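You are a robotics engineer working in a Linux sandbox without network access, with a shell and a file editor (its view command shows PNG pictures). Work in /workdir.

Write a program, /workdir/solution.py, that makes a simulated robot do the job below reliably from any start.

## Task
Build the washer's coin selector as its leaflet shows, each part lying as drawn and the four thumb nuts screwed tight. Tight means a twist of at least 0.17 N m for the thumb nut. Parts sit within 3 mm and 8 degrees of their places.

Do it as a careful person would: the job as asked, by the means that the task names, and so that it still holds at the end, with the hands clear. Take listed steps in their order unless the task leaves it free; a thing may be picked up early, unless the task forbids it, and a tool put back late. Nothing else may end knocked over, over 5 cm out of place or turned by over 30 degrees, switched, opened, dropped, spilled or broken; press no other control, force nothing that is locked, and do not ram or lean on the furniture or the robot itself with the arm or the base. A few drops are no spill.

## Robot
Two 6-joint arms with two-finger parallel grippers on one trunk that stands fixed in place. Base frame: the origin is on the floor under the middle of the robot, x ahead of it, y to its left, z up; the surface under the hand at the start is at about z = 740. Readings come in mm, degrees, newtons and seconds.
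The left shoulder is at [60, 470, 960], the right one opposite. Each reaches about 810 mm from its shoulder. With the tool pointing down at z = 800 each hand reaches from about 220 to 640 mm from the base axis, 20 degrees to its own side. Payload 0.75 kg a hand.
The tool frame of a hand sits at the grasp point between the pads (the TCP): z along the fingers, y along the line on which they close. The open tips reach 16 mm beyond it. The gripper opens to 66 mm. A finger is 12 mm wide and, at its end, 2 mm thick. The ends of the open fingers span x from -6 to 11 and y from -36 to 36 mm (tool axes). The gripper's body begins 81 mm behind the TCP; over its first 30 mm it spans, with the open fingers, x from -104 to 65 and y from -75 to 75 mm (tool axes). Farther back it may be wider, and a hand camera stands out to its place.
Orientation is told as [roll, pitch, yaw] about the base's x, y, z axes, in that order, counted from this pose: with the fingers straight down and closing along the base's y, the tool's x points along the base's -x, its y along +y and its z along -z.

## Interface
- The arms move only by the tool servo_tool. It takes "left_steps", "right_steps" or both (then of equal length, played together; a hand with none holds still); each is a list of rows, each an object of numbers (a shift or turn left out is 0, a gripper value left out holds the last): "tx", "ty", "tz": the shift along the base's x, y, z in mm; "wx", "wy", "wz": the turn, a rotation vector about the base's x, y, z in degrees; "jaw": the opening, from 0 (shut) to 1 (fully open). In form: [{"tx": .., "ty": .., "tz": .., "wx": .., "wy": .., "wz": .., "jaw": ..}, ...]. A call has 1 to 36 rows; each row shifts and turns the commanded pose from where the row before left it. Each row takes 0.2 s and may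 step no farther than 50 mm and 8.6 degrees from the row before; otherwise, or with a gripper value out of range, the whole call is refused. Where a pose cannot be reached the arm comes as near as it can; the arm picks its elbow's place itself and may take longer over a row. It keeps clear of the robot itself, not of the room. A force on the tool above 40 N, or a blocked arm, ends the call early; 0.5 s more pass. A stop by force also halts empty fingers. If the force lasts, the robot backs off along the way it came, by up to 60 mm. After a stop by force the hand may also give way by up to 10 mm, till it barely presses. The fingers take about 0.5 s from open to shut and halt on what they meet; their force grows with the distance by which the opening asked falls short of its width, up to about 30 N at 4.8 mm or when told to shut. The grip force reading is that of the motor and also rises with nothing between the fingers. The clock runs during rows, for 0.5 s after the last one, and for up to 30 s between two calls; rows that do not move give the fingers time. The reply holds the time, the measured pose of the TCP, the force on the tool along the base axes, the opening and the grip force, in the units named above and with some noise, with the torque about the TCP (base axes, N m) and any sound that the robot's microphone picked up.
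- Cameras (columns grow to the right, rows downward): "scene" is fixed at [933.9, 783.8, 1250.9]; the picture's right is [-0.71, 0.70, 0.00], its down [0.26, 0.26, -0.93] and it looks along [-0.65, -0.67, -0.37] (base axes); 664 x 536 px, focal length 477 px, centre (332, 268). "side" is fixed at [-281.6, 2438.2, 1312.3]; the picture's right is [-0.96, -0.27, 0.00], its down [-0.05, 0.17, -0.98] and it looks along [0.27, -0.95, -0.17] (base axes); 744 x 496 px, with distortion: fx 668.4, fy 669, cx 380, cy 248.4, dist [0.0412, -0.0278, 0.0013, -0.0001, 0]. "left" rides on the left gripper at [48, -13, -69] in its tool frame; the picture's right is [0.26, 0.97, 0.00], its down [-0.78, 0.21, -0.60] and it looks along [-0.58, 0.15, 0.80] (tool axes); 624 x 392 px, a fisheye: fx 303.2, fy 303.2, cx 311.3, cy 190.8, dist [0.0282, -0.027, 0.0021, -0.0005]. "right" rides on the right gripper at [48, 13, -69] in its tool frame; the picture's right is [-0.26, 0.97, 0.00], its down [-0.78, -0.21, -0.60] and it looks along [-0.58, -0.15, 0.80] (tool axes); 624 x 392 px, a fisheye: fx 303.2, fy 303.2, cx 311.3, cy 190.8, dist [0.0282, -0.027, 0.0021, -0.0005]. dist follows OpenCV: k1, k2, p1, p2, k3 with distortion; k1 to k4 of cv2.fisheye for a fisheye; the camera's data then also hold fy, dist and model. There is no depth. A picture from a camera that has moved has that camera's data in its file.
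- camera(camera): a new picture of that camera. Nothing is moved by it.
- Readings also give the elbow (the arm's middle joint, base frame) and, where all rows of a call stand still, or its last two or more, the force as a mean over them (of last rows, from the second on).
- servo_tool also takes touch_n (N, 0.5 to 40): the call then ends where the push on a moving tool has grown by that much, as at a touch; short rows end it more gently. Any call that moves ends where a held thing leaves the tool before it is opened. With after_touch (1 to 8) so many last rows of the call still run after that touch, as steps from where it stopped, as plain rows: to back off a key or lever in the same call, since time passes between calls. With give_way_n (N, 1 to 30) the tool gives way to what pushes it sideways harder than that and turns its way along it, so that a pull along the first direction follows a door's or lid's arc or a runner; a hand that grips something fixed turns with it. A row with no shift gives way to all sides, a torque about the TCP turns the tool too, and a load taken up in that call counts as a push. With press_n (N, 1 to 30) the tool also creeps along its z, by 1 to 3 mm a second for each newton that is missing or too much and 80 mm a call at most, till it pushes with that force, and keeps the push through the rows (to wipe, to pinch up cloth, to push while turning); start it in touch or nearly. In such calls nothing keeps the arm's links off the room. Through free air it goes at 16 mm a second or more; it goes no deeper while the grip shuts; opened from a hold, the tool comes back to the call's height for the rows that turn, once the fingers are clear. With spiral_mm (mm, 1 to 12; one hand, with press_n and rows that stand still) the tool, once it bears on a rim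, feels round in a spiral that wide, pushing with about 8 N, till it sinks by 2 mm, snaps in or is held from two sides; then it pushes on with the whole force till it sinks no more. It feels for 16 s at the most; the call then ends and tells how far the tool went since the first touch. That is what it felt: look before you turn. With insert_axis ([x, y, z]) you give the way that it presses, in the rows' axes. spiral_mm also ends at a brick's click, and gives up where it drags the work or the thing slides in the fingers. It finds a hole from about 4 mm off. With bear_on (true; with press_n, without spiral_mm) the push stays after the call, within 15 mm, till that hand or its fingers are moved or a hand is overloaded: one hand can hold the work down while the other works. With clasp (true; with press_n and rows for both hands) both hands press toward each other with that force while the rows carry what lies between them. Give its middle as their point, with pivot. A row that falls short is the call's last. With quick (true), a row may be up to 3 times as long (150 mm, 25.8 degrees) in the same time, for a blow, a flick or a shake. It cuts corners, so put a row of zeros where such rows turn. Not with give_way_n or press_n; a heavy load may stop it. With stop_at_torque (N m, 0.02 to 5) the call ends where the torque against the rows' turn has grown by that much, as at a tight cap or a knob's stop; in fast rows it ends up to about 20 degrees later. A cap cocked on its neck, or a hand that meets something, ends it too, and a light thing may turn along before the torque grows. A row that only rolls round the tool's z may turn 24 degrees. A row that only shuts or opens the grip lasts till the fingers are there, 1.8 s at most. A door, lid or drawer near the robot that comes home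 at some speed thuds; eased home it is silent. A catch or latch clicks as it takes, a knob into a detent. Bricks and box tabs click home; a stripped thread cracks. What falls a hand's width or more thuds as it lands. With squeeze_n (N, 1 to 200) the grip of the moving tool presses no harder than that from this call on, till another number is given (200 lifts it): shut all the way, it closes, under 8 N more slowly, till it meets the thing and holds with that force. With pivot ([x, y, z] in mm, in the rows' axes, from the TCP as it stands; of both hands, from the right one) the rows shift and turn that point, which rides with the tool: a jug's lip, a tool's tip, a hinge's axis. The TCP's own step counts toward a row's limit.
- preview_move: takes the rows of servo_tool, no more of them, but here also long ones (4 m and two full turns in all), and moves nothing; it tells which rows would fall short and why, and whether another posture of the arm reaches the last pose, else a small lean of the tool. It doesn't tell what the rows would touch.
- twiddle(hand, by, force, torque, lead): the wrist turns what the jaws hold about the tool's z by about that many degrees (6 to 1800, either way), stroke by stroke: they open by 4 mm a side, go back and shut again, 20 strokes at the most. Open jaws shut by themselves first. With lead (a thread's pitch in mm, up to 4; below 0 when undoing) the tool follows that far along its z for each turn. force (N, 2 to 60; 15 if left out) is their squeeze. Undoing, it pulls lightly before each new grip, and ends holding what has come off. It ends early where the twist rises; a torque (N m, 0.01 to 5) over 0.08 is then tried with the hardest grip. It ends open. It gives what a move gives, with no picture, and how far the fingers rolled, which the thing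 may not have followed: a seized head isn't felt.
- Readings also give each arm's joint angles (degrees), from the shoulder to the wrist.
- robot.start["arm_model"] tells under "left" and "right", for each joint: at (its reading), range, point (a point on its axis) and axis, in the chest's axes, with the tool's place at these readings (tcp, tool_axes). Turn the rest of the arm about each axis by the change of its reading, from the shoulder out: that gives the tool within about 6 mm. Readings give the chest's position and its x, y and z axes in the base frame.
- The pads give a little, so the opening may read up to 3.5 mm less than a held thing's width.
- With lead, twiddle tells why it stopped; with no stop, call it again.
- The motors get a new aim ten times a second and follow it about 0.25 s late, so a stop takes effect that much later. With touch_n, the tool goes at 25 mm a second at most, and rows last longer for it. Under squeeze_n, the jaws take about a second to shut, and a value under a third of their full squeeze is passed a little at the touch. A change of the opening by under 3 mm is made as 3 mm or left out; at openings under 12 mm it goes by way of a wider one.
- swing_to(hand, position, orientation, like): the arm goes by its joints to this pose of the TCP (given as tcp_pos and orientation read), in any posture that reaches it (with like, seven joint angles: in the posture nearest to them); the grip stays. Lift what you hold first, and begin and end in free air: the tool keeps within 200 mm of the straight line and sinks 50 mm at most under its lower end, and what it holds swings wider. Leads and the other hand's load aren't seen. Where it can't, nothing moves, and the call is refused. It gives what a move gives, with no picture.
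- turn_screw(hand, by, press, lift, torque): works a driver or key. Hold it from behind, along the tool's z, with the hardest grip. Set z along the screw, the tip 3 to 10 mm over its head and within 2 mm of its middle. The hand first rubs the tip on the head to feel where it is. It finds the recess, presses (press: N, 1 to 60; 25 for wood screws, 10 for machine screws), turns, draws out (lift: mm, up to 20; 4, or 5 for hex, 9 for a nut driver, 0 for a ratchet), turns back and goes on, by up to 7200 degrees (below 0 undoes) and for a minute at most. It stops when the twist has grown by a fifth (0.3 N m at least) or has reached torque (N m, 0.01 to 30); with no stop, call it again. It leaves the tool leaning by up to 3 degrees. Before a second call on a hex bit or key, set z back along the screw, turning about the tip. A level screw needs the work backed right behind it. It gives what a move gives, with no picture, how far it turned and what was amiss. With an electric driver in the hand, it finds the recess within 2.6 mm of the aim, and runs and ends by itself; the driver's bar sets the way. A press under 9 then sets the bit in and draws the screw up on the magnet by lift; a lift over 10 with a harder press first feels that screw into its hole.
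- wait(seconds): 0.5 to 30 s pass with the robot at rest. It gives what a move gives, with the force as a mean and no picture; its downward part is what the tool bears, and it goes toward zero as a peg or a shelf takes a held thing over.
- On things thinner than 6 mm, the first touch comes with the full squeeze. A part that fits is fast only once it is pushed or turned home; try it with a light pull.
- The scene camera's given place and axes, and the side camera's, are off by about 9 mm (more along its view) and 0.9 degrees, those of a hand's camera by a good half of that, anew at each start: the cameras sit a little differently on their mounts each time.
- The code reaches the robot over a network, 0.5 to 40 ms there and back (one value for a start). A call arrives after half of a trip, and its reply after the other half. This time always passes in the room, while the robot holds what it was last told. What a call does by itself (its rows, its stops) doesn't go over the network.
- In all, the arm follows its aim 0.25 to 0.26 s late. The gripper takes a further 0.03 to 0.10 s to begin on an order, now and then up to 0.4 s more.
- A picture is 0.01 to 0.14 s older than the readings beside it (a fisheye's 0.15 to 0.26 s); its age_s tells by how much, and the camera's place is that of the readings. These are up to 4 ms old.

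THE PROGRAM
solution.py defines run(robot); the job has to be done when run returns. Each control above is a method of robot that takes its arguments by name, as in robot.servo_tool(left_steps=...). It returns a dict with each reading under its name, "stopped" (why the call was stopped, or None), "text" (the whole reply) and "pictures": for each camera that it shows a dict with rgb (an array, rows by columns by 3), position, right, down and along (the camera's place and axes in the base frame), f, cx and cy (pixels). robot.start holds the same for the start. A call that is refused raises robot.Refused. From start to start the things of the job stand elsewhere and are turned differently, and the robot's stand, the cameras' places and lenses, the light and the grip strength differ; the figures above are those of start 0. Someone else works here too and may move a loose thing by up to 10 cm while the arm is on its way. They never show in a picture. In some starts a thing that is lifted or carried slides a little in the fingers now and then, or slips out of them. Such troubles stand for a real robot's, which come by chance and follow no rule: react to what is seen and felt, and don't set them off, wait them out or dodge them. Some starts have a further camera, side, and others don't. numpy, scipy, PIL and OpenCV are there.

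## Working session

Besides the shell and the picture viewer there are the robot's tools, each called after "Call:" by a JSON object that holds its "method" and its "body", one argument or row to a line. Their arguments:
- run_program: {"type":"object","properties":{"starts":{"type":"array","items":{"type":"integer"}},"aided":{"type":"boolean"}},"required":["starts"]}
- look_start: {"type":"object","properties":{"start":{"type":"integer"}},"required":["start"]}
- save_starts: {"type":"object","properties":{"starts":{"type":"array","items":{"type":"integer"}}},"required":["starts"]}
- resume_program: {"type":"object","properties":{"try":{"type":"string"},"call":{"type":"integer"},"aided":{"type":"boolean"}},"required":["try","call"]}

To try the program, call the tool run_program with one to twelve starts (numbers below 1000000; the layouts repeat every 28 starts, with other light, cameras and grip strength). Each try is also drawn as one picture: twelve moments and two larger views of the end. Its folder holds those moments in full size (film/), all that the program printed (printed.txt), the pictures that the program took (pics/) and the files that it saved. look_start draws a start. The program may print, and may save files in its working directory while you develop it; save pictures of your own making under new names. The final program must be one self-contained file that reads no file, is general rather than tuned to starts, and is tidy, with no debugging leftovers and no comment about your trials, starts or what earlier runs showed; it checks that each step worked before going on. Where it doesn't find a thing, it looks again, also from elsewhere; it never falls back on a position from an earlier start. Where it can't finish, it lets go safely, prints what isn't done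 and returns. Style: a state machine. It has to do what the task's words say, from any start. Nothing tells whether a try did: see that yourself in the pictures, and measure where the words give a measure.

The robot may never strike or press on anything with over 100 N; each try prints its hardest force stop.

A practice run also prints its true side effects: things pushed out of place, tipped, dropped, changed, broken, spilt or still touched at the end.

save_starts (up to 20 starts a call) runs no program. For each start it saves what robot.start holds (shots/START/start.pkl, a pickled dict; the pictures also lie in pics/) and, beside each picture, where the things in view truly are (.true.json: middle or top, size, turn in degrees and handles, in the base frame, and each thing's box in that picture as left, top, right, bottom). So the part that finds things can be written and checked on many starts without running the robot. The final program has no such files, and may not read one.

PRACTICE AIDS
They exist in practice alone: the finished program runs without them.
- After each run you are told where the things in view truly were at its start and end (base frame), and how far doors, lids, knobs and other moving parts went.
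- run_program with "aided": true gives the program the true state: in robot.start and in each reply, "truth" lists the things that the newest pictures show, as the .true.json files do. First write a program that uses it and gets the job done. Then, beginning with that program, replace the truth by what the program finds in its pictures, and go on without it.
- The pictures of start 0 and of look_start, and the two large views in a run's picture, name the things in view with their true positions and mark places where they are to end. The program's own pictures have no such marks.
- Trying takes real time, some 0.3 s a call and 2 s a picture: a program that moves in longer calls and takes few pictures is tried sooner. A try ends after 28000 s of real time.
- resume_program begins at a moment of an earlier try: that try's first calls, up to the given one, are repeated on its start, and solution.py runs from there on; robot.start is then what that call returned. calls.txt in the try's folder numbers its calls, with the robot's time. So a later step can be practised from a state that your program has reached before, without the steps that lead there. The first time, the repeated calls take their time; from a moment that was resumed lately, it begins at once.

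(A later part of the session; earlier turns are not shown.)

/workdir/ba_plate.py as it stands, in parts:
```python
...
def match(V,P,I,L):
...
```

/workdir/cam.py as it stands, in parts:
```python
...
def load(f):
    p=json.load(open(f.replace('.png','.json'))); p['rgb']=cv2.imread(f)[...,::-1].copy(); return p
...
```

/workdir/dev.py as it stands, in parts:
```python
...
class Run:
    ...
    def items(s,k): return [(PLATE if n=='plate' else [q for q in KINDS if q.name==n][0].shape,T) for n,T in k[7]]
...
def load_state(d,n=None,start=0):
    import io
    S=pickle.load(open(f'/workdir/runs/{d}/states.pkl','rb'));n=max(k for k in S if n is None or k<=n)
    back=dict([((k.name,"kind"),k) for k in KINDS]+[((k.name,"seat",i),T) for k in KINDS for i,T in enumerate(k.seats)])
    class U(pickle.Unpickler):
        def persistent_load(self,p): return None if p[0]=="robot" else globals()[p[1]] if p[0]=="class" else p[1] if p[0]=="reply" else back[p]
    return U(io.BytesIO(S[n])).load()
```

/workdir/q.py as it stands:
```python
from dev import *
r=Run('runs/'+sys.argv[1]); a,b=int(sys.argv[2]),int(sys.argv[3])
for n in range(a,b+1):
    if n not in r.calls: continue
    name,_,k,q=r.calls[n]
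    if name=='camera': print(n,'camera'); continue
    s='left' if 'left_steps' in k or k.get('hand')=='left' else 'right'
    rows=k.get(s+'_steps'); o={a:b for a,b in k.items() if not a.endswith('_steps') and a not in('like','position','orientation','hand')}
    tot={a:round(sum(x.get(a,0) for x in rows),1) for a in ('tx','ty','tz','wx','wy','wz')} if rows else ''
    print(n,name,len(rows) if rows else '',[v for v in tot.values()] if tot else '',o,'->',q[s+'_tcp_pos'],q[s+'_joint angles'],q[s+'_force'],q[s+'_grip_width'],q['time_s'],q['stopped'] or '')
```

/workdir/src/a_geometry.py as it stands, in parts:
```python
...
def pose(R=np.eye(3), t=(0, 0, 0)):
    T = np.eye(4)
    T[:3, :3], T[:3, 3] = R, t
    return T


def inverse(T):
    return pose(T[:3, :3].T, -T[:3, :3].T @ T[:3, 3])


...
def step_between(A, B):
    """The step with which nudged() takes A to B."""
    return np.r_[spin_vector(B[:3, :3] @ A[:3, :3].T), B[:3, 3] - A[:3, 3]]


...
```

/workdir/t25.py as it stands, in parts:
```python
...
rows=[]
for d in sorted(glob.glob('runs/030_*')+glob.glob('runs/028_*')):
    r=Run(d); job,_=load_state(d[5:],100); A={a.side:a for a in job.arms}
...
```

View /workdir/pics/m1.png

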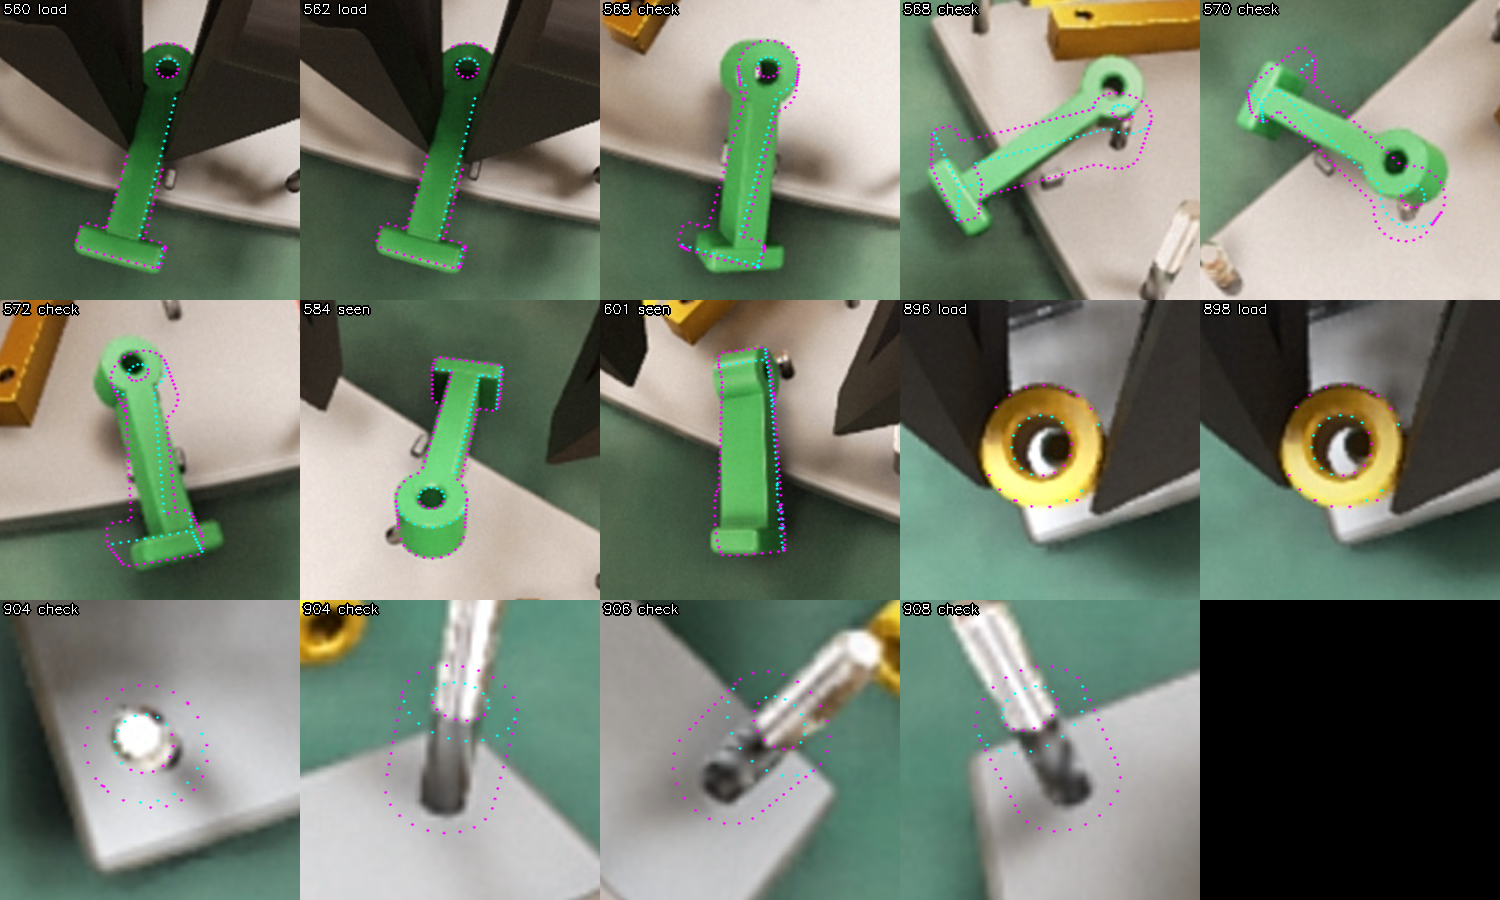

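```bash
cd /workdir && grep -h " grip " runs/032_*/notes.txt | awk '{print $5, ($6<15?"weak":"ok")}' | sort | uniq -c | sort -k2 -n; grep -h -B1 " grip [0-9.]* of 8 " runs/032_*/notes.txt | grep -v "^--" | cut -c1-45 | paste - - ; python3 q.py 032_start9 547 550 | cut -c1-200; cat > t47.py <<'EOF'
import glob,re,sys,numpy as np
np.set_printoptions(precision=1,suppress=True,linewidth=200)
def nums(s): return [float(x) for x in re.findall(r'-?\d+\.?\d*(?:e-?\d+)?',s)]
K={}
for d in [d for a in sys.argv[1:] for d in sorted(glob.glob('runs/'+a+'*'))]:
    L=[(int(m[1]),m[2]) for m in (re.match(r'\[(\d+)\] +(.*)',l) for l in open(d+'/notes.txt')) if m]
    for i,(n,t) in enumerate(L):
        if t.startswith('== put_home'):
            kind=' '.join(t.split()[2:-1]);h=[nums(tt) for nn,tt in L[i:i+4] if tt.startswith('home')]
            if not h: continue
            ok=not any(tt.startswith('! not home') for nn,tt in L[i:i+25] if nn<n+12);p=nums(L[i-1][1])
            K.setdefault(kind,[]).append((np.hypot(h[0][3],h[0][4]),h[0][5],p[-2]-p[-1],ok))
for k,v in K.items():
    v=np.array(v);g=v[v[:,3]>0];print(k,len(g),'lat',np.sort(g[:,0])[-4:],'z',np.percentile(g[:,1],[0,50]),np.sort(g[:,1])[-5:],'peck',np.percentile(g[:,2],[0,10,50,90,100]),'BAD',v[v[:,3]==0][:,:3].tolist())
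EOF
python3 t47.py 032 030; grep -h "peck" runs/032_start{15,22,0}/notes.txt | grep "catch \(37\|17\)" | cut -c1-70 | awk '{print}' | head -60 | paste - - 
```

```text
      2 8 ok
     11 8 weak
     23 12 ok
     42 14 ok
     20 16 ok
      8 18 ok
      2 22.90 ok
      6 24 ok
     28 25 ok
      1 30 ok
      7 36 ok
      4 48 ok
      1 58 ok
[329]   gentle 8.90 9.00 [-0.3   0.29 -0.25 -	[332]   grip 8.90 of 8 8.60 [-0.3   0.29 -0.2
[684]   gentle 7.40 11.10 [-0.49  0.14 -0.19 	[687]   grip 7.40 of 8 10.60 [-0.49  0.14 -0.
[707]   gentle 7.70 5.40 [ 0.37 -0.05 -0.15 -	[710]   grip 7.70 of 8 5.40 [ 0.37 -0.05 -0.1
[370]   gentle 7.50 11.60 [-0.25  0.11  0.26 	[373]   grip 7.50 of 8 11.00 [-0.3   0.19  0.
[388]   gentle 7.60 5.10 [-0.09  0.49 -0.18 -	[391]   grip 7.60 of 8 5.10 [-0.09  0.49 -0.1
[385]   gentle 7.00 18.60 [ 0.15  0.24 -0.11 	[386]   grip 7.00 of 8 18.30 [ 0.15  0.24 -0.
[406]   gentle 7.80 4.70 [ 0.23 -0.15  0.3   	[409]   grip 7.80 of 8 5.00 [ 0.23 -0.15  0.3
[478]   gentle 7.00 24.70 [ 0.08  0.1   0.06 	[479]   grip 7.00 of 8 25.10 [ 0.08  0.1   0.
[499]   gentle 7.50 5.40 [ 0.06  0.08 -0.09 -	[502]   grip 7.50 of 8 6.00 [ 0.06  0.08 -0.0
[534]   gentle 7.50 5.50 [-0.14  0.35 -0.03 -	[537]   grip 7.50 of 8 4.90 [-0.14  0.35 -0.0
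[524]   gentle 7.60 6.00 [-0.01  0.27 -0.06 -	[527]   grip 7.60 of 8 5.80 [ 0.02  0.37  0.0
[547]   gentle 7.60 4.90 [ 0.5   0.41 -0.11 -	[550]   grip 7.60 of 8 4.80 [ 0.41  0.52 -0.1
[642]   gentle 7.60 5.50 [-0.01 -0.04  0.08 -	[645]   grip 7.60 of 8 6.00 [-0.01 -0.04  0.0
547 servo_tool 1 [0, 0, 0, 0, 0, 0] {'squeeze_n': 7.0} -> [346.1, -32.0, 769.9] [59.0, 57.8, 0.0, 51.7, 4.1, 67.8, 147.0] [3.1, -6.6, 3.2] 7.6 920.8 
548 servo_tool 1 [0, 0, 0, 0, 0, 0] {'squeeze_n': 200.0} -> [346.1, -32.0, 769.8] [59.0, 57.8, 0.0, 51.7, 4.1, 67.8, 147.0] [3.5, -5.6, 2.8] 7.6 921.5 
549 servo_tool 1 [0, 0, 0, 0, 0, 0] {'squeeze_n': 200.0} -> [346.1, -32.0, 769.8] [59.0, 57.8, 0.0, 51.8, 4.1, 67.8, 147.0] [3.1, -6.2, 3.6] 7.6 922.3 
550 servo_tool 1 [0, 0, 0, 0, 0, 0] {'squeeze_n': 200.0} -> [346.1, -32.0, 769.8] [59.0, 57.8, 0.0, 51.8, 4.2, 67.8, 147.0] [4.4, -5.8, 2.6] 7.6 923.0 
roller 15 lat [0.8 0.9 1.  1.3] z [-0.6  0.3] [0.6 0.6 0.7 0.9 1. ] peck [-10.5  -9.5  -4.6  -3.4  -2.8] BAD []
short ramp 15 lat [1.2 1.2 1.4 1.6] z [-0.4  0.3] [0.4 0.7 0.7 0.9 1.5] peck [-8.6 -4.9 -4.2 -3.3 -2.4] BAD []
long ramp 15 lat [1.2 1.2 1.3 1.6] z [-1.7 -0.1] [0.2 0.2 0.4 0.6 0.7] peck [-10.5  -7.8  -4.8  -3.9  -3.8] BAD []
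anvil 14 lat [1.2 1.6 1.9 3. ] z [-3.6 -1.3] [-0.3 -0.3 -0.   0.   0. ] peck [-6.3 -5.8 -4.2 -3.7 -3.2] BAD []
magnet 14 lat [1.9 2.  2.  2.2] z [-2.3  0.4] [0.7 1.4 1.4 1.4 1.8] peck [-4.5 -4.3 -3.2 -2.3 -2.2] BAD [[0.49729267036625424, -1.12, -2.84], [0.9763708311906906, -0.98, -2.21], [1.3231024147812596, 0.79, -3.0]]
wedge 12 lat [1.3 1.6 1.8 1.8] z [-1.6 -0.5] [-0.2 -0.2  0.   0.2  1.4] peck [-4.7 -4.7 -4.2 -2.6 -2.4] BAD []
switch 12 lat [1.1 1.1 1.7 1.7] z [-0.1  0.4] [0.6 0.7 0.8 1.3 1.4] peck [-9.7 -7.2 -4.7 -4.  -3.9] BAD []
lever 11 lat [1.6 1.6 1.9 2. ] z [-1.6 -0.7] [-0.6 -0.5 -0.2  0.1  0.2] peck [-5.4 -5.4 -4.6 -3.  -2.8] BAD [[3.1647116772306445, 1.0, -2.3000000000000007]]
cradle 11 lat [1.3 1.3 1.5 2.2] z [-1.8 -0.5] [-0.5 -0.5 -0.5 -0.4 -0.1] peck [-8.2 -4.8 -4.2 -2.8 -2.4] BAD []
spacer 43 lat [2.4 3.1 3.1 5.5] z [-6.6  0.3] [1.1 1.2 1.2 1.4 1.6] peck [-27.9  -7.7  -4.5  -3.   -2.3] BAD [[8.629397429716631, 19.97, -3.8999999999999986]]
cover 9 lat [1.6 1.6 2.2 2.3] z [-3.9 -2.4] [-2.4 -2.2 -2.2 -1.8  0.6] peck [-8.  -6.4 -4.7 -4.  -3.7] BAD [[4.341624120073041, 17.65, -2.5199999999999996]]
nut 36 lat [2.3 2.3 2.6 2.7] z [1.9 6.4] [8.6 8.8 8.9 9.3 9.5] peck [-9.6 -6.1 -4.6 -3.3 -2.4] BAD [[5.068421845111159, 13.85, -2.369999999999999]]
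[455]   peck 0 [ 0.3   0.15 32.74] catch 37.00	[486]   peck 0 [-0.28  0.74 32.43] catch 37.00
[558]   peck 0 [ 1.1   0.51 34.35] catch 37.00	[597]   peck 0 [ 1.17 -0.56 36.59] catch 37.00
[599]   peck 0 [ 1.16 -0.51 36.76] catch 37.00	[617] ! peck 0 [-0.58 -0.61 36.16] catch 37.00
[619] ! peck 0 [-1.61  0.92 28.89] catch 37.00	[635] ! peck None [ 0.41 -0.38 35.6 ] catch 37.00
[637] ! peck None [ 0.71 -0.68 34.86] catch 37.00	[652] ! peck 1 [-1.18  1.34 29.02] catch 37.00
[726]   peck 0 [-0.68 -0.19 11.61] catch 17.00	[859]   peck 0 [ 0.05  0.27 13.66] catch 17.00
[971]   peck 0 [-0.45  0.38 13.1 ] catch 17.00	[1263]   peck 0 [-0.79 -0.9  12.99] catch 17.00
[489]   peck 0 [ 0.59  0.65 33.72] catch 37.00	[549]   peck 0 [-0.14  0.38 33.48] catch 37.00
[588]   peck 0 [-0.12  1.27 31.87] catch 37.00	[628]   peck 0 [-0.33 -0.82 34.67] catch 37.00
[737]   peck 0 [ 0.11 -0.56 11.84] catch 17.00	[860]   peck 0 [-1.21 -0.13 15.13] catch 17.00
[862]   peck 0 [-3.38 -1.77  8.76] catch 17.00	[874] ! peck 0 [-0.62  0.56 15.3 ] catch 17.00
[876] ! peck 0 [-2.92  0.15  9.36] catch 17.00	[1000]   peck 0 [-0.17  1.1  12.38] catch 17.00
[1146]   peck 0 [-0.48  0.52 11.54] catch 17.00	[423]   peck 0 [-0.64  0.64 32.74] catch 37.00
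[457]   peck 0 [-0.22  0.66 33.02] catch 37.00	[493]   peck 0 [-0.41  0.   31.97] catch 37.00
[532]   peck 0 [ 1.52  0.12 34.  ] catch 37.00	[617]   peck 0 [-0.96 -0.81 11.14] catch 17.00
[744]   peck 0 [-0.35  0.56 10.63] catch 17.00	[885]   peck 0 [ 0.1   0.05 12.84] catch 17.00
[1105]   peck 0 [-2.53  3.92 14.11] catch 17.00	[1107]   peck 0 [-2.08  4.04 14.35] catch 17.00
[1125] ! peck 0 [-1.05 -0.18 12.58] catch 17.00	
```

```bash
cd /workdir && python3 dg.py 028 030 | grep -o "|[0-9]* [a-z]* [LR>0-9/]* [^|]*GRIP[^|]\{0,60\}" | cut -c1-140; grep -h " grip " runs/030_*/notes.txt runs/028_*/notes.txt | wc -l;  python3 dg.py 030 | grep -o "SLID" | wc -l; grep -h " mat \|leaflet" runs/03[02]_*/notes.txt | cut -c1-120 | head -40; cat > t48.py <<'EOF'
from dev import *
for d in sorted(glob.glob('runs/028_*')+glob.glob('runs/030_*')+glob.glob('runs/032_*')):
    try:
        S=pickle.load(open(d+'/states.pkl','rb'));n=sorted(S)[1];st=load_state(d[5:],n);job=[x for x in (st if isinstance(st,(tuple,list)) else [st]) if isinstance(x,Job)][0];w=job.world
        print(d[5:],step_between(pose(t=(0,-35,-10)),inverse(w.plate)@w.mat))
    except Exception as e: print(d,repr(e)[:60])
EOF
python3 t48.py
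```

```text
|362 lever L0/0 [376 servo_tool stopped in row 1 (left hand): the force on the tool passed it] GRIP0/58 
|420 lever L10/10 GRIP0/58 
|233 magnet R>17/9 GRIP21/16 [243! give up hold] 
|436 wedge L>41/37 GRIP0/23 [446! give up hold] 
|260 anvil L>40/38 GRIP0/14 [270! give up hold] 
|274 anvil L>27/22 GRIP0/14 [284! give up hold] 
|286 anvil L>41/18 GRIP0/14 [296! give up hold] 
240
14
[71] mat (890.0, 330.0) 0.55 [443.78 -51.21 751.04] -90.19
[71] leaflet 0.69 [ 37.28 240.25  -6.71] 7.03
[71] mat (329.99993896484375, 884.9998779296875) 0.83 [452.88  52.25 751.07] -89.62
[71] leaflet 0.83 [-107.54  262.07   -6.2 ] -3.19
[71] mat (891.1995849609375, 330.85858154296875) 0.75 [447.5  -51.68 751.08] -90.30
[71] leaflet 0.50 [-96.26 221.5   -6.47] -5.63
[71] mat (891.2714233398438, 333.6766357421875) 0.54 [441.86  48.39 751.06] -90.05
[71] leaflet 0.76 [  2.4  232.89  -5.79] 4.97
[71] mat (888.6674194335938, 332.1462097167969) 0.65 [450.61  47.93 751.08] -90.41
[71] leaflet 0.77 [-25.01 239.42  -5.33] -2.54
[71] mat (900.1728515625, 329.64300537109375) 0.69 [444.05 -50.84 751.  ] -90.17
[71] leaflet 0.74 [-50.17 228.48  -6.13] -2.56
[71] mat (329.99993896484375, 884.9998779296875) 0.64 [450.56 -48.31 751.07] -89.95
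[71] leaflet 0.72 [-56.15 243.83  -5.81] -0.81
[71] mat (887.7646484375, 332.31854248046875) 0.52 [448.25  96.75 751.04] -90.09
[71] leaflet 0.82 [ -4.96 247.71  -6.3 ] -6.04
[71] mat (885.0, 330.0) 0.70 [449.63 -48.36 750.97] -89.96
[71] leaflet 0.88 [-138.26  214.71   -6.75] -6.72
[71] mat (332.4775085449219, 888.8352661132812) 0.72 [445.1   52.82 751.08] -89.64
[71] leaflet 0.78 [ 23.43 240.74  -6.  ] 6.35
[71] mat (890.0, 335.0) 0.62 [440.17 -49.02 751.02] -90.04
[71] leaflet 0.47 [ 28.56 268.97  -6.51] -1.15
[71] mat (892.0136108398438, 330.4593811035156) 0.64 [ 442.65 -151.58  751.02] -90.38
[71] leaflet 0.79 [-48.96 253.16  -6.82] -0.45
[71] mat (885.0, 330.0) 0.63 [450.75 -51.76 750.99] -90.27
[71] leaflet 0.73 [-10.99 244.54  -5.72] 3.03
[71] mat (324.99993896484375, 429.99993896484375) 0.37 [ 448.34 -193.22  751.01] -90.65
[139] mat (622.5119018554688, 328.45843505859375) 0.46 [449.51 -95.17 751.01] -90.63
[207] mat (614.9998779296875, 329.99993896484375) 0.46 [449.51 -96.72 751.01] -90.62
[71] mat (329.17071533203125, 886.9956665039062) 0.59 [448.35  52.31 751.05] -89.74
[71] leaflet 0.81 [ -0.88 260.2   -6.46] 4.09
[71] mat (885.0, 330.0) 0.73 [451.56  48.24 751.04] -90.22
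[71] leaflet 0.86 [-47.99 258.52  -5.57] -6.04
028_start10 [-0.   -0.01 -0.03  0.02 -1.11 -0.17]
028_start16 [-0.03 -0.04 -0.09  0.28 -0.77 -0.31]
028_start19 [ 0.03 -0.03 -0.14 -1.23  0.45  0.06]
028_start27 [-0.01  0.02  0.25 -0.28 -1.5   0.3 ]
028_start5 [-0.01 -0.02  0.05 -0.44 -1.71 -0.04]
028_start6 [-0.   -0.03 -0.38 -0.8  -0.28 -0.07]
030_start1 [ 0.04 -0.05 -0.36  0.09  0.05 -0.09]
030_start12 [ 0.01 -0.01  0.06  0.01 -0.5  -0.33]
030_start14 [ 0.   -0.   -0.    0.5   0.14  0.05]
030_start17 [-0.01 -0.05 -0.19 -0.3   1.33 -0.26]
030_start2 [-0.01 -0.03  0.16  0.42  0.71 -0.79]
030_start21 [ 0.02 -0.02 -0.16 -0.13  0.53 -0.2 ]
030_start24 [-0.02 -0.01 -0.08  0.13  0.3  -0.03]
030_start4 [-0.   -0.06 -0.15  1.29  1.15 -0.14]
032_start0 [ 0.03  0.01  0.02 -0.05  0.32  0.12]
032_start11 [-0.03 -0.01  0.    0.   -1.02  0.02]
032_start15 [-0.03 -0.01 -0.24 -1.08  0.11  0.02]
032_start22 [-0.03  0.03  0.15  1.12 -0.12  0.28]
032_start3 [-0.03 -0.02 -0.26 -0.35 -1.06 -0.04]
runs/032_start7 ValueError('matmul: Input operand 1 does not have enough dim
032_start8 [ 0.03 -0.04 -0.1   0.22  1.36  0.07]
032_start9 [ 0.01 -0.02  0.07 -0.24  0.35 -0.5 ]
```

```bash
cd /workdir && wc -l src/*.py && cat src/a_geometry.py src/b_models.py
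```

```text
   252 src/a_geometry.py
   184 src/b_models.py
   182 src/c_vision.py
   295 src/d_arm.py
   119 src/e_calibration.py
   201 src/f_world.py
   347 src/g_plans.py
   272 src/h_finding.py
   596 src/i_job.py
  2448 total
"""Builds the washer's coin selector as its leaflet shows.

Lengths are in mm and angles in degrees. A pose is a 4 x 4 matrix.
"""
import copy
import os
import time
from collections import Counter
from functools import lru_cache

os.environ.setdefault("OPENBLAS_NUM_THREADS", "1")

import cv2
import numpy as np
from scipy.linalg import block_diag
from scipy.optimize import linear_sum_assignment
from scipy.spatial import ConvexHull, cKDTree
from scipy.spatial.transform import Rotation

# ------------------------------------------------------------------------------------------------ poses

EX, EY, EZ = np.eye(3)
TOOL_DOWN = np.diag([-1.0, 1.0, -1.0])


def unit(v):
    v = np.asarray(v, float)
    return v / np.maximum(np.linalg.norm(v, axis=-1, keepdims=True), 1e-9)


def spin(vector):
    """Rotation matrix of a rotation vector in degrees."""
    return cv2.Rodrigues(np.radians(np.asarray(vector, float)))[0]


def spin_vector(R):
    return Rotation.from_matrix(R).as_rotvec(degrees=True)


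def angle(a, b):
    return float(np.degrees(np.arccos(np.clip(unit(a) @ unit(b), -1, 1))))


def heading(v):
    return float(np.degrees(np.arctan2(v[1], v[0])))


def wrap(degrees):
    return (degrees + 180) % 360 - 180


def pose(R=np.eye(3), t=(0, 0, 0)):
    T = np.eye(4)
    T[:3, :3], T[:3, 3] = R, t
    return T


def inverse(T):
    return pose(T[:3, :3].T, -T[:3, :3].T @ T[:3, 3])


def carry(T, points):
    return np.asarray(points, float) @ T[:3, :3].T + T[:3, 3]


def shifted(T, offset):
    return pose(T[:3, :3], T[:3, 3] + offset)


def turned(T, vector, about):
    R = spin(vector)
    return pose(R @ T[:3, :3], R @ (T[:3, 3] - about) + about)


def nudged(T, step):
    """T after a step of three turns about its own origin and three shifts."""
    return pose(spin(step[:3]) @ T[:3, :3], T[:3, 3] + step[3:])


def step_between(A, B):
    """The step with which nudged() takes A to B."""
    return np.r_[spin_vector(B[:3, :3] @ A[:3, :3].T), B[:3, 3] - A[:3, 3]]


def lever(offset):
    """The matrix that turns a step of a body about one point into the same step about the point `offset` away."""
    A = np.eye(6)
    A[3:, :3] = np.radians(np.cross(np.eye(3), offset)).T
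    return A


def aligning(a, b):
    """The smallest rotation that takes direction a to direction b."""
    axis = np.cross(a, b)
    if np.linalg.norm(axis) < 1e-6:
        axis = np.cross(a, EY if abs(a[1]) < 0.9 else EX)
    return spin(unit(axis) * angle(a, b))


def stiffness(turn_sd, shift_sd, axes=np.eye(3)):
    """Weights of a pose prior whose standard deviations are given along the columns of axes."""
    W = np.zeros((6, 6))
    W[:3, :3] = axes.T / np.broadcast_to(turn_sd, 3)[:, None]
    W[3:, 3:] = axes.T / np.broadcast_to(shift_sd, 3)[:, None]
    return W


# ------------------------------------------------------------------------------------------------ shapes

class Solid:
    """A convex body, kept as its corners and its bounding planes."""

    def __init__(self, corners):
        self.corners = np.asarray(corners, float)
        self.planes = np.unique(ConvexHull(self.corners).equations.round(4), axis=0)
        self.middle = (self.corners.min(0) + self.corners.max(0)) / 2
        self.reach = np.linalg.norm(self.corners - self.middle, axis=1).max()

    def distance(self, points):
        """Distance from the surface, negative inside; too small beside corners."""
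        return (points @ self.planes[:, :3].T + self.planes[:, 3]).max(-1)

    def hides(self, eye, points, margin):
        start = self.planes[:, :3] @ eye + self.planes[:, 3] - margin
        slope = (points - eye) @ self.planes[:, :3].T
        cut = -start / np.where(np.abs(slope) < 1e-9, 1e-9, slope)
        enter = np.where(slope < 0, cut, 0).max(1)
        leave = np.where(slope >= 0, cut, 1).min(1)
        return np.maximum(enter, 0) < np.minimum(leave, 1)


def edge_samples(a, b, n1, n2, radius, spacing):
    """Rows of (corner point, tangent, the two faces' normals, rounding radius, side) along a straight edge."""
    a, b = np.asarray(a, float), np.asarray(b, float)
    count = max(1, int(np.linalg.norm(b - a) / spacing))
    share = (np.arange(count) + 0.75) / (count + 0.5)
    rest = np.r_[unit(b - a), n1, n2, radius, 0]
    return np.c_[a + share[:, None] * (b - a), np.tile(rest, (count, 1))]


def ring_samples(u, v, r, z, up, outward, radius, spacing):
    count = max(12, int(2 * np.pi * r / spacing))
    a = np.arange(count) * 2 * np.pi / count
    out = np.c_[np.cos(a), np.sin(a), 0 * a]
    return np.c_[out * r + [u, v, z], np.cross(EZ, out), np.tile(EZ * up, (count, 1)), out * outward,
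                 np.full(count, radius), np.zeros(count)]


class Prism(Solid):
    """An upright prism over a convex outline that runs anticlockwise."""

    def __init__(self, outline, z0, z1, radius=0.3, spacing=2.0):
        foot, top = (np.c_[outline, np.full(len(outline), z)] for z in (z0, z1))
        super().__init__(np.r_[foot, top])
        out = unit(np.cross(np.roll(foot, -1, 0) - foot, EZ))
        rows = []
        for i in range(len(outline)):
            rows += [edge_samples(top[i - 1], top[i], EZ, out[i - 1], radius, spacing),
                     edge_samples(foot[i - 1], foot[i], -EZ, out[i - 1], radius, spacing),
                     edge_samples(foot[i], top[i], out[i - 1], out[i], radius, spacing)]
        self.edges = np.vstack(rows)


class Cylinder(Solid):
    def __init__(self, u, v, r, z0, z1, radius=0.3, spacing=2.0):
        a = np.arange(16) * np.pi / 8
        ring = np.c_[u + r * np.cos(a), v + r * np.sin(a), 0 * a]
        super().__init__(np.r_[ring + z0 * EZ, ring + z1 * EZ])
        flank = edge_samples([u, v, z0], [u, v, z1], 0 * EZ, 0 * EZ, r, spacing)
        side = np.eye(14)[13]
        self.edges = np.vstack([ring_samples(u, v, r, z1, 1, 1, radius, spacing),
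                                ring_samples(u, v, r, z0, -1, 1, radius, spacing), flank + side, flank - side])


def rectangle(u, v, width, depth):
    return np.array([[-1, -1], [1, -1], [1, 1], [-1, 1]]) * [width / 2, depth / 2] + [u, v]


def widened(outline, by):
    along = unit(np.roll(outline, -1, 0) - outline)
    out = along[:, ::-1] * [1, -1]
    before = np.roll(out, 1, 0)
    return outline + by * (out + before) / (1 + (out * before).sum(1, keepdims=True))


def block(u, v, width, depth, z0, z1, **style):
    return Prism(rectangle(u, v, width, depth), z0, z1, **style)


def bore(u, v, diameter, z0, z1):
    """The two rims of a through hole."""
    return np.r_[ring_samples(u, v, diameter / 2, z1, 1, -1, 0.2, 1.3),
                 ring_samples(u, v, diameter / 2, z0, -1, -1, 0.2, 1.3)]


def painted(outline, z, spacing=2.5):
    """The border of a flat mark on a top face."""
    ring = np.c_[outline, np.full(len(outline), z)]
    return np.vstack([edge_samples(a, b, EZ, EZ, 0, spacing) for a, b in zip(ring, np.roll(ring, -1, 0))])


class Shape:
    """A rigid thing made of convex solids, with the edges by which it is found in pictures. Of a polished one only
    the top face shows, since its sides mirror the ground."""

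    def __init__(self, solids, marks=(), plain=(), is_polished=False):
        self.solids, self.is_polished = list(solids) + list(plain), is_polished
        rows = []
        for solid in solids:
            E = solid.edges
            probes = [E[:, :3] + 0.3 * (E[:, 6:9] - E[:, 9:12]), E[:, :3] + 0.3 * (E[:, 9:12] - E[:, 6:9])]
            buried = np.zeros(len(E), bool)
            for other in self.solids:
                if other is not solid:
                    buried |= (other.distance(probes[1]) < 0) | (other.distance(E[:, :3]) < -0.1)
            rows.append(E[~buried])
        self.edges = np.vstack(rows + list(marks) + [np.zeros((0, 14))])
        self.corners = np.vstack([solid.corners for solid in self.solids] or [self.edges[:, :3]])
        self.reach = np.linalg.norm(self.corners, axis=1).max()

    def distance(self, points):
        return np.min([solid.distance(points) for solid in self.solids], axis=0)

    def hides(self, eye, points, margin=0.0):
        hidden = np.zeros(len(points), bool)
        way = unit(points - eye)
        for solid in self.solids:
            offset = solid.middle - eye
            near = offset @ offset - (way @ offset) ** 2 < (solid.reach + margin + 0.1) ** 2
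            near &= ~hidden
            if near.any():
                hidden[near] = solid.hides(eye, points[near], margin)
        return hidden

    def outline(self, eye):
        """For an eye in the shape's frame: each edge sample's seen point, its outward direction where it is a
        silhouette (else zero), and whether the shape itself leaves it visible."""
        E = self.edges
        corner, tangent, n1, n2, radius, side = E[:, :3], E[:, 3:6], E[:, 6:9], E[:, 9:12], E[:, 12:13], E[:, 13]
        to_eye = unit(eye - corner)
        sees1, sees2 = (n1 * to_eye).sum(1) > 0, (n2 * to_eye).sum(1) > 0
        across = unit(np.cross(tangent, to_eye))
        across *= np.where(side != 0, side, np.sign((across * (n1 + n2)).sum(1)))[:, None]
        silhouette = (sees1 != sees2) | (side != 0)
        centre = corner - radius * (n1 + n2) / np.maximum(1 + (n1 * n2).sum(1, keepdims=True), 0.2)
        points = centre + radius * np.where(silhouette[:, None], across, unit(n1 + n2))
        probe = np.where((side != 0)[:, None], points + 0.1 * across, corner + 0.1 * (n1 + n2))
        visible = sees1 | sees2 | (side != 0)
        visible[visible] = ~self.hides(eye, probe[visible])
        return points, across * silhouette[:, None], visible




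# ------------------------------------------------------------------------------------------------ the kit

TABLE, MAT, PLATE_TOP = 740.0, 751.0, 761.0
STUDS = [(-83, 53), (83, 53), (-83, -53), (83, -53)]
STUD_TOP, COVER_TOP, PIN_TOP, POCKET_TOP = 37.0, 20.0, 11.0, 4.0
WEDGE = np.array([(-13, -12), (13, -12), (0, 12)], float)


def seat(u, v, w, turn=0.0):
    """A pose on the plate, whose frame has u to the right, v away from the robot and w up from its top face."""
    return pose(spin(turn * EZ), (u, v, w))


class Grip:
    """A way to hold a part: the fingers close along `across` on the point `middle`, `width` apart."""

    def __init__(self, middle, across, width, cost=0.0):
        self.middle, self.across, self.width, self.cost = np.array(middle, float), unit(across), width, cost


class Kind:
    """A sort of part. Its frame lies in the middle of its box, with z up as it sits in the selector.

    `twins` are the turns that leave it looking the same; a round part may also be turned freely about z. `lookalikes`
    are the poses in which it looks nearly the same.
    `catch` is how far over its seat it meets the pins or walls that take it, and it slides down on them until it is
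    `short_of_seat` over it."""

    def __init__(self, name, tint, shape, seats, catch, grips, twins=(), is_round=False, holes=(), short_of_seat=0.0):
        self.name, self.tint, self.shape, self.seats, self.catch = name, tint, shape, seats, catch
        self.grips, self.is_round, self.holes, self.short_of_seat = grips, is_round, holes, short_of_seat
        self.twins = [np.eye(4)] + [pose(spin(turn)) for turn in twins]
        self.lookalikes = [np.eye(4)]
        self.half_height = -shape.corners[:, 2].min()


def drilled(solids, holes, diameter=5.7, z0=-7.0, z1=7.0):
    return Shape(solids, [bore(u, v, diameter, z0, z1) for u, v in holes])


def round_grips(diameter, length):
    return [Grip((0, 0, 0), EX, diameter), Grip((0, 0, 0), EZ, length, 0.5)]


def bar_grips(across, width, offsets, height=0.0):
    return [Grip((offset, 0, height), across, width, abs(offset) / 12) for offset in offsets]


# A tint is a range of hue, saturation and value.
RED, ORANGE = [(-15, 16), (0.25, 1), (0.1, 1)], [(12, 46), (0.5, 1), (0.15, 1)]
BRASS, YELLOW = [(22, 68), (0.5, 1), (0.1, 1)], [(37, 70), (0.3, 1), (0.2, 1)]
GREEN, BLUE = [(90, 165), (0.22, 1), (0.08, 1)], [(185, 235), (0.25, 1), (0.1, 1)]
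WHITE, STEEL, DARK = [(-90, 270), (0, 0.38), (0.45, 1)], [(-90, 45), (0, 0.8), (0.15, 1)], [(-90, 115), (0, 0.55), (0, 0.6)]
FLIP, HALF_TURNS = [180 * EX], [180 * EZ, 180 * EX, 180 * EY]
ROLLER = Kind("roller", WHITE, drilled([Cylinder(0, 0, 9, -7, 7, 0.6)], [(0, 0)]), [seat(34, 30, 7)], PIN_TOP,
              round_grips(18, 14), FLIP, True, [(0, 0)])
SHORT_RAMP = Kind("short ramp", ORANGE, drilled([block(0, 0, 48, 12, -7, 7, radius=0.4)], [(-15, 0), (15, 0)]),
                  [seat(38, -12, 7, 18)], PIN_TOP,
                  bar_grips(EY, 12, (0, -12, 12)) + bar_grips(EZ, 14, [0]) + [Grip((0, 0, 0), EX, 48, 0.7)], HALF_TURNS,
                  holes=[(-15, 0), (15, 0)])
LONG_RAMP = Kind("long ramp", BRASS, drilled([block(0, 0, 68, 12, -7, 7, radius=0.2)], [(-24, 0), (24, 0)]),
                 [seat(-33, 28, 7, -14)], PIN_TOP, bar_grips(EY, 12, (0, -12, 12, -22, 22)) + bar_grips(EZ, 14, [0]), HALF_TURNS,
                 holes=[(-24, 0), (24, 0)])
ANVIL = Kind("anvil", STEEL, Shape([block(0, 0, 14, 22, -7, 7, radius=0.5, spacing=1.3)], is_polished=True), [seat(82, 12, 7)],
             POCKET_TOP, [Grip((0, 0, 0), EX, 14), Grip((0, 0, 0), EY, 22, 0.3), Grip((0, 0, 0), EZ, 14)], HALF_TURNS)
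MAGNET = Kind("magnet", DARK, Shape([Cylinder(0, 0, 8, -7, 7, 1.0)]), [seat(6, 53, 7)], POCKET_TOP,
              round_grips(16, 14), FLIP, True)
PARTING_WEDGE = Kind("wedge", RED, Shape([Prism(WEDGE, -7, 7, 0.2)]), [seat(0, -47, 7)], POCKET_TOP,
                     [Grip((0, 0, 0), EY, 24), Grip((0, -3, 0), EZ, 14)]
                     + [Grip((2.95 * side, -6.55, 0), (-24 * side, 13, 0), 22.9, 0.3) for side in (1, -1)], [180 * EY])
PARTING_WEDGE.lookalikes = [turned(np.eye(4), turn * EZ, -4 * EY) for turn in (0, 120, -120)]
SWITCH = Kind("switch", DARK, drilled([block(0, -1.5, 30, 16, -7, 7, radius=0.4), block(-8, 8, 6, 3, -3, 3)],
                                        [(-9, -1.5), (9, -1.5)]), [seat(46, -44.5, 7)], PIN_TOP,
              [Grip((0, -1.5, 0), EX, 30), Grip((5, -1.5, 0), EY, 16, 0.3), Grip((0, -1.5, 0), EZ, 14)],
              holes=[(-9, -1.5), (9, -1.5)])
LEVER = Kind("lever", GREEN, drilled([Cylinder(21, 0, 8, -7, 7, 0.4), block(-2, 0, 44, 8, -7, 7, radius=0.4),
                                        block(-26, 0, 6, 20, -7, 7, radius=1.0)], [(21, 0)]),
             [seat(-87, -8, 7)], PIN_TOP,
             bar_grips(EY, 8, (3, -8)) + [Grip((0, 0, 0), EX, 58, 14.0), Grip((0, 0, 0), EZ, 14)], FLIP, holes=[(21, 0)])
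CRADLE = Kind("cradle", BLUE, drilled([Cylinder(-10, -4.5, 8, -7, 7, 0.4), block(4, -4.5, 28, 8, -7, 7, radius=0.4),
                                         block(-10, 4, 8, 17, -7, 7, radius=0.4)], [(-10, -4.5)]),
              [seat(-23, -13.5, 7)], PIN_TOP,
              [Grip((8, -4.5, 0), EY, 8), Grip((0, -4.5, 0), EX, 36, 0.7), Grip((-10, 0, 0), EY, 25, 0.7),
               Grip((-6, -4.5, 0), EZ, 14)], holes=[(-10, -4.5)])
SPACER = Kind("spacer", YELLOW, drilled([Cylinder(0, 0, 7, -8, 8, 0.6)], [(0, 0)], 6.8, -8.0, 8.0),
              [seat(u, v, 8) for u, v in STUDS], STUD_TOP, round_grips(14, 16), FLIP, True, [(0, 0)])
NUT = Kind("nut", BRASS,
           drilled([Cylinder(0, 0, 12.85, -2.4, 6.5, 1.2), Cylinder(0, 0, 6.5, -6.5, -2.4)], [(0, 0)], 6.0, -6.5, 6.5),
           [seat(u, v, COVER_TOP + 6.5) for u, v in STUDS], STUD_TOP - COVER_TOP,
           [Grip((0, 0, 2), EX, 25), Grip((0, 0, 0), EZ, 13, 0.5)], (), True, [(0, 0)], 6.0)
COVER = Kind("cover", DARK,
             Shape([block(0, 0, 50, 12, -7, 11, radius=0.8)],
                   [painted(rectangle(0, 0, 194, 134), -7.2, 7.0)]
                   + [ring_samples(u, v, 3.75, -7.2, 1, -1, 0, 2.0) for u, v in STUDS]),
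             [seat(0, 0, 27)], STUD_TOP - 16, bar_grips(EY, 12, (0, -12, 12), 4) + [Grip((0, 0, 4), EX, 50, 0.3)], [180 * EZ], holes=STUDS)
COVER.half_height = 11.0
LEAFLET_STEPS = [[ROLLER, SHORT_RAMP, LONG_RAMP], [ANVIL, MAGNET, PARTING_WEDGE], [SWITCH, LEVER, CRADLE],
                 [SPACER], [COVER], [NUT]]
KINDS = [kind for step in LEAFLET_STEPS for kind in step]


def pocket(inner, outer):
    """The rims and feet of a pocket's wall."""
    rows = []
    for outline, sign in ((inner, -1), (outer, 1)):
        ring = np.c_[outline, np.zeros(len(outline))]
        for a, b in zip(ring, np.roll(ring, -1, 0)):
            n = sign * unit(np.cross(b - a, EZ))
            rows += [edge_samples(a + POCKET_TOP * EZ, b + POCKET_TOP * EZ, EZ, n, 0, 2.7),
                     edge_samples(a, b, n, n, 0, 2.7)]
    return np.vstack(rows)


def base_plate():
    """The plate's shape, and the solids on it that the fingers have to keep clear of."""
    fine = dict(radius=0.05, spacing=2.3)
    solids = [Cylinder(u, v, 3, 14.8, STUD_TOP - 2, 1.7, 2.7) for u, v in STUDS]
    solids += [Cylinder(u, v, 2.9, 0, 15.8, **fine) for u, v in STUDS]
    for kind in (ROLLER, SHORT_RAMP, LONG_RAMP, SWITCH, LEVER, CRADLE):
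        solids += [Cylinder(*carry(kind.seats[0], [u, v, 0])[:2], 2.5, 0, 9.9, **fine) for u, v in kind.holes]
    solids += [block(u, v + side * 6.3, 5.8, 2.2, 0, 4, **fine) for u, v in ((-11, -18), (-90, -8)) for side in (1, -1)]
    solids += [block(-47.4 + side * 15, 63.4, 3, 6.8, 0, 7.8, **fine) for side in (1, -1)]
    around = np.arange(20) * np.pi / 10
    pockets = [rectangle(82, 12, 14, 22), 8 * np.c_[np.cos(around), np.sin(around)] + (6, 53), WEDGE + (0, -47)]
    marks = [pocket(widened(outline, 0.55), widened(outline, 2.65)) for outline in pockets]
    marks += [painted(rectangle(*label), 0, 2.7) for label in ((-47.4, 62.2, 26.6, 8.3), (-45, -61, 30, 8), (45, -61, 30, 8))]
    slab = block(0, 0, 193.6, 133.9, -10.3, -0.15, radius=3.3, spacing=5.3)
    return Shape(solids + [slab], marks), solids + [slab], Shape([], plain=[Prism(widened(p, 2.65), 0, POCKET_TOP) for p in pockets])


PLATE, PLATE_SOLIDS, POCKETS = base_plate()
PLATE_SOLIDS += POCKETS.solids
PLATE_BLOCK = Shape([], plain=[block(0, 0, 194, 134, -10, 2)] + PLATE_SOLIDS[:4])

# The bench is told in the frame of the mat's top face, with u to the right and v away from the robot.
MAT_HALF = np.array([450.0, 170.0])
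MAT_GREEN = Shape([], [painted(rectangle(0, 0, 890, 330), 0, 6.0)])
MAT_SLAB = Shape([], plain=[block(0, 0, 898, 338, -11, -2.5)])
BATTENS = Shape([block(-275, 90 + side * 35, 150, 10, 0, 14) for side in (1, -1)])
BASKET = Shape([block(428, 295, 304, 200, -11, 80, spacing=6.0)], plain=[block(428, 320, 304, 150, -11, 130)])
LEAFLET = Shape([], [painted(rectangle(0, 160, 420, 320), 0, 8.0)], plain=[block(0, 160, 420, 330, -20, -0.5)])
LEAFLET_SLOPE = 60.0
# The beam on which the robot's arms stand, in the base frame, with the berth that the robot gives it.
BEAM = Shape([], plain=[block(-30, 0, 420, 1160, 765, 848)])

# ------------------------------------------------------------------------------------------------ the gripper

FULL_OPENING = 66.0
CLEAR_HEIGHT = 820.0
# Behind the fingers, in the tool's frame: their rail, the wrist, the hand camera, and the bracket opposite it.
BODY_SOLIDS = [Solid([(x, side * y, z) for x, y in ((-26, 74), (12, 74), (-36, 25), (27, 25)) for side in (1, -1) for z in (-78, -103)])]
BODY_SOLIDS += [Solid([(x, y, z) for x, z in profile for y in (-half, half)]) for half, profile in (
    (28, ((-42, -103), (27, -103), (27, -190), (-42, -190))),
    (26, ((66, -76), (50, -63), (20, -92), (20, -102), (54, -92))),
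    (24, ((-98, -92), (-109, -118), (-70, -138), (-30, -130), (-30, -108))))]
GRIPPER_BODY = Shape([], plain=BODY_SOLIDS)
GRIPPER_SKIN = np.vstack([(solid.corners[:, None] + solid.corners)[np.triu_indices(len(solid.corners))] / 2 for solid in BODY_SOLIDS])
GRIPPER_CORNERS = np.r_[GRIPPER_BODY.corners, [(x, y, 16) for x in (-2, 9) for y in (-35, 35)]]
FINGER_NEAR_EDGE = np.array([(8.41, 1.88, 16), (19.64, 25.79, -40)])
FINGER_FAR_EDGE = np.array([(-1.31, 0.03, 16), (-26.33, 6.79, -55)])
FINGER_TIP_EDGE = np.array([(-1.2, 0.02, 15.65), (8.3, 0.14, 15.92)])


def on_finger(points, side, opening):
    return (np.array(points, float) + [0, opening / 2, 0]) * [1, side, 1]


@lru_cache(maxsize=None)
def fingers(opening):
    """Both fingers in the tool's frame, each as a blade and the thick root behind it."""
    blade = [*FINGER_NEAR_EDGE, *FINGER_FAR_EDGE, (8.4, 0, 16), (-1.3, 2, 16), (19.6, 5, -40), (-26, 22, -55)]
    root = [(x, y, z) for y in (6, 26) for x, z in ((20, -38), (26, -48), (26, -58), (10, -85), (-38, -85), (-26, -55))]
    return Shape([], plain=[Solid(on_finger(part, side, opening)) for side in (1, -1) for part in (blade, root)])


def finger_edges(opening):
    """The straight edges of the fingers that a hand camera sees against the room."""
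    marks = []
    for side in (1, -1):
        for (a, b), spacing in ((FINGER_NEAR_EDGE, 2.4), (FINGER_FAR_EDGE, 2.8), (FINGER_TIP_EDGE, 1.2)):
            marks.append(edge_samples(*on_finger([a + 0.05 * (b - a), a + 0.85 * (b - a)], side, opening), EX, EX, 0, spacing))
    return Shape([], marks)
```

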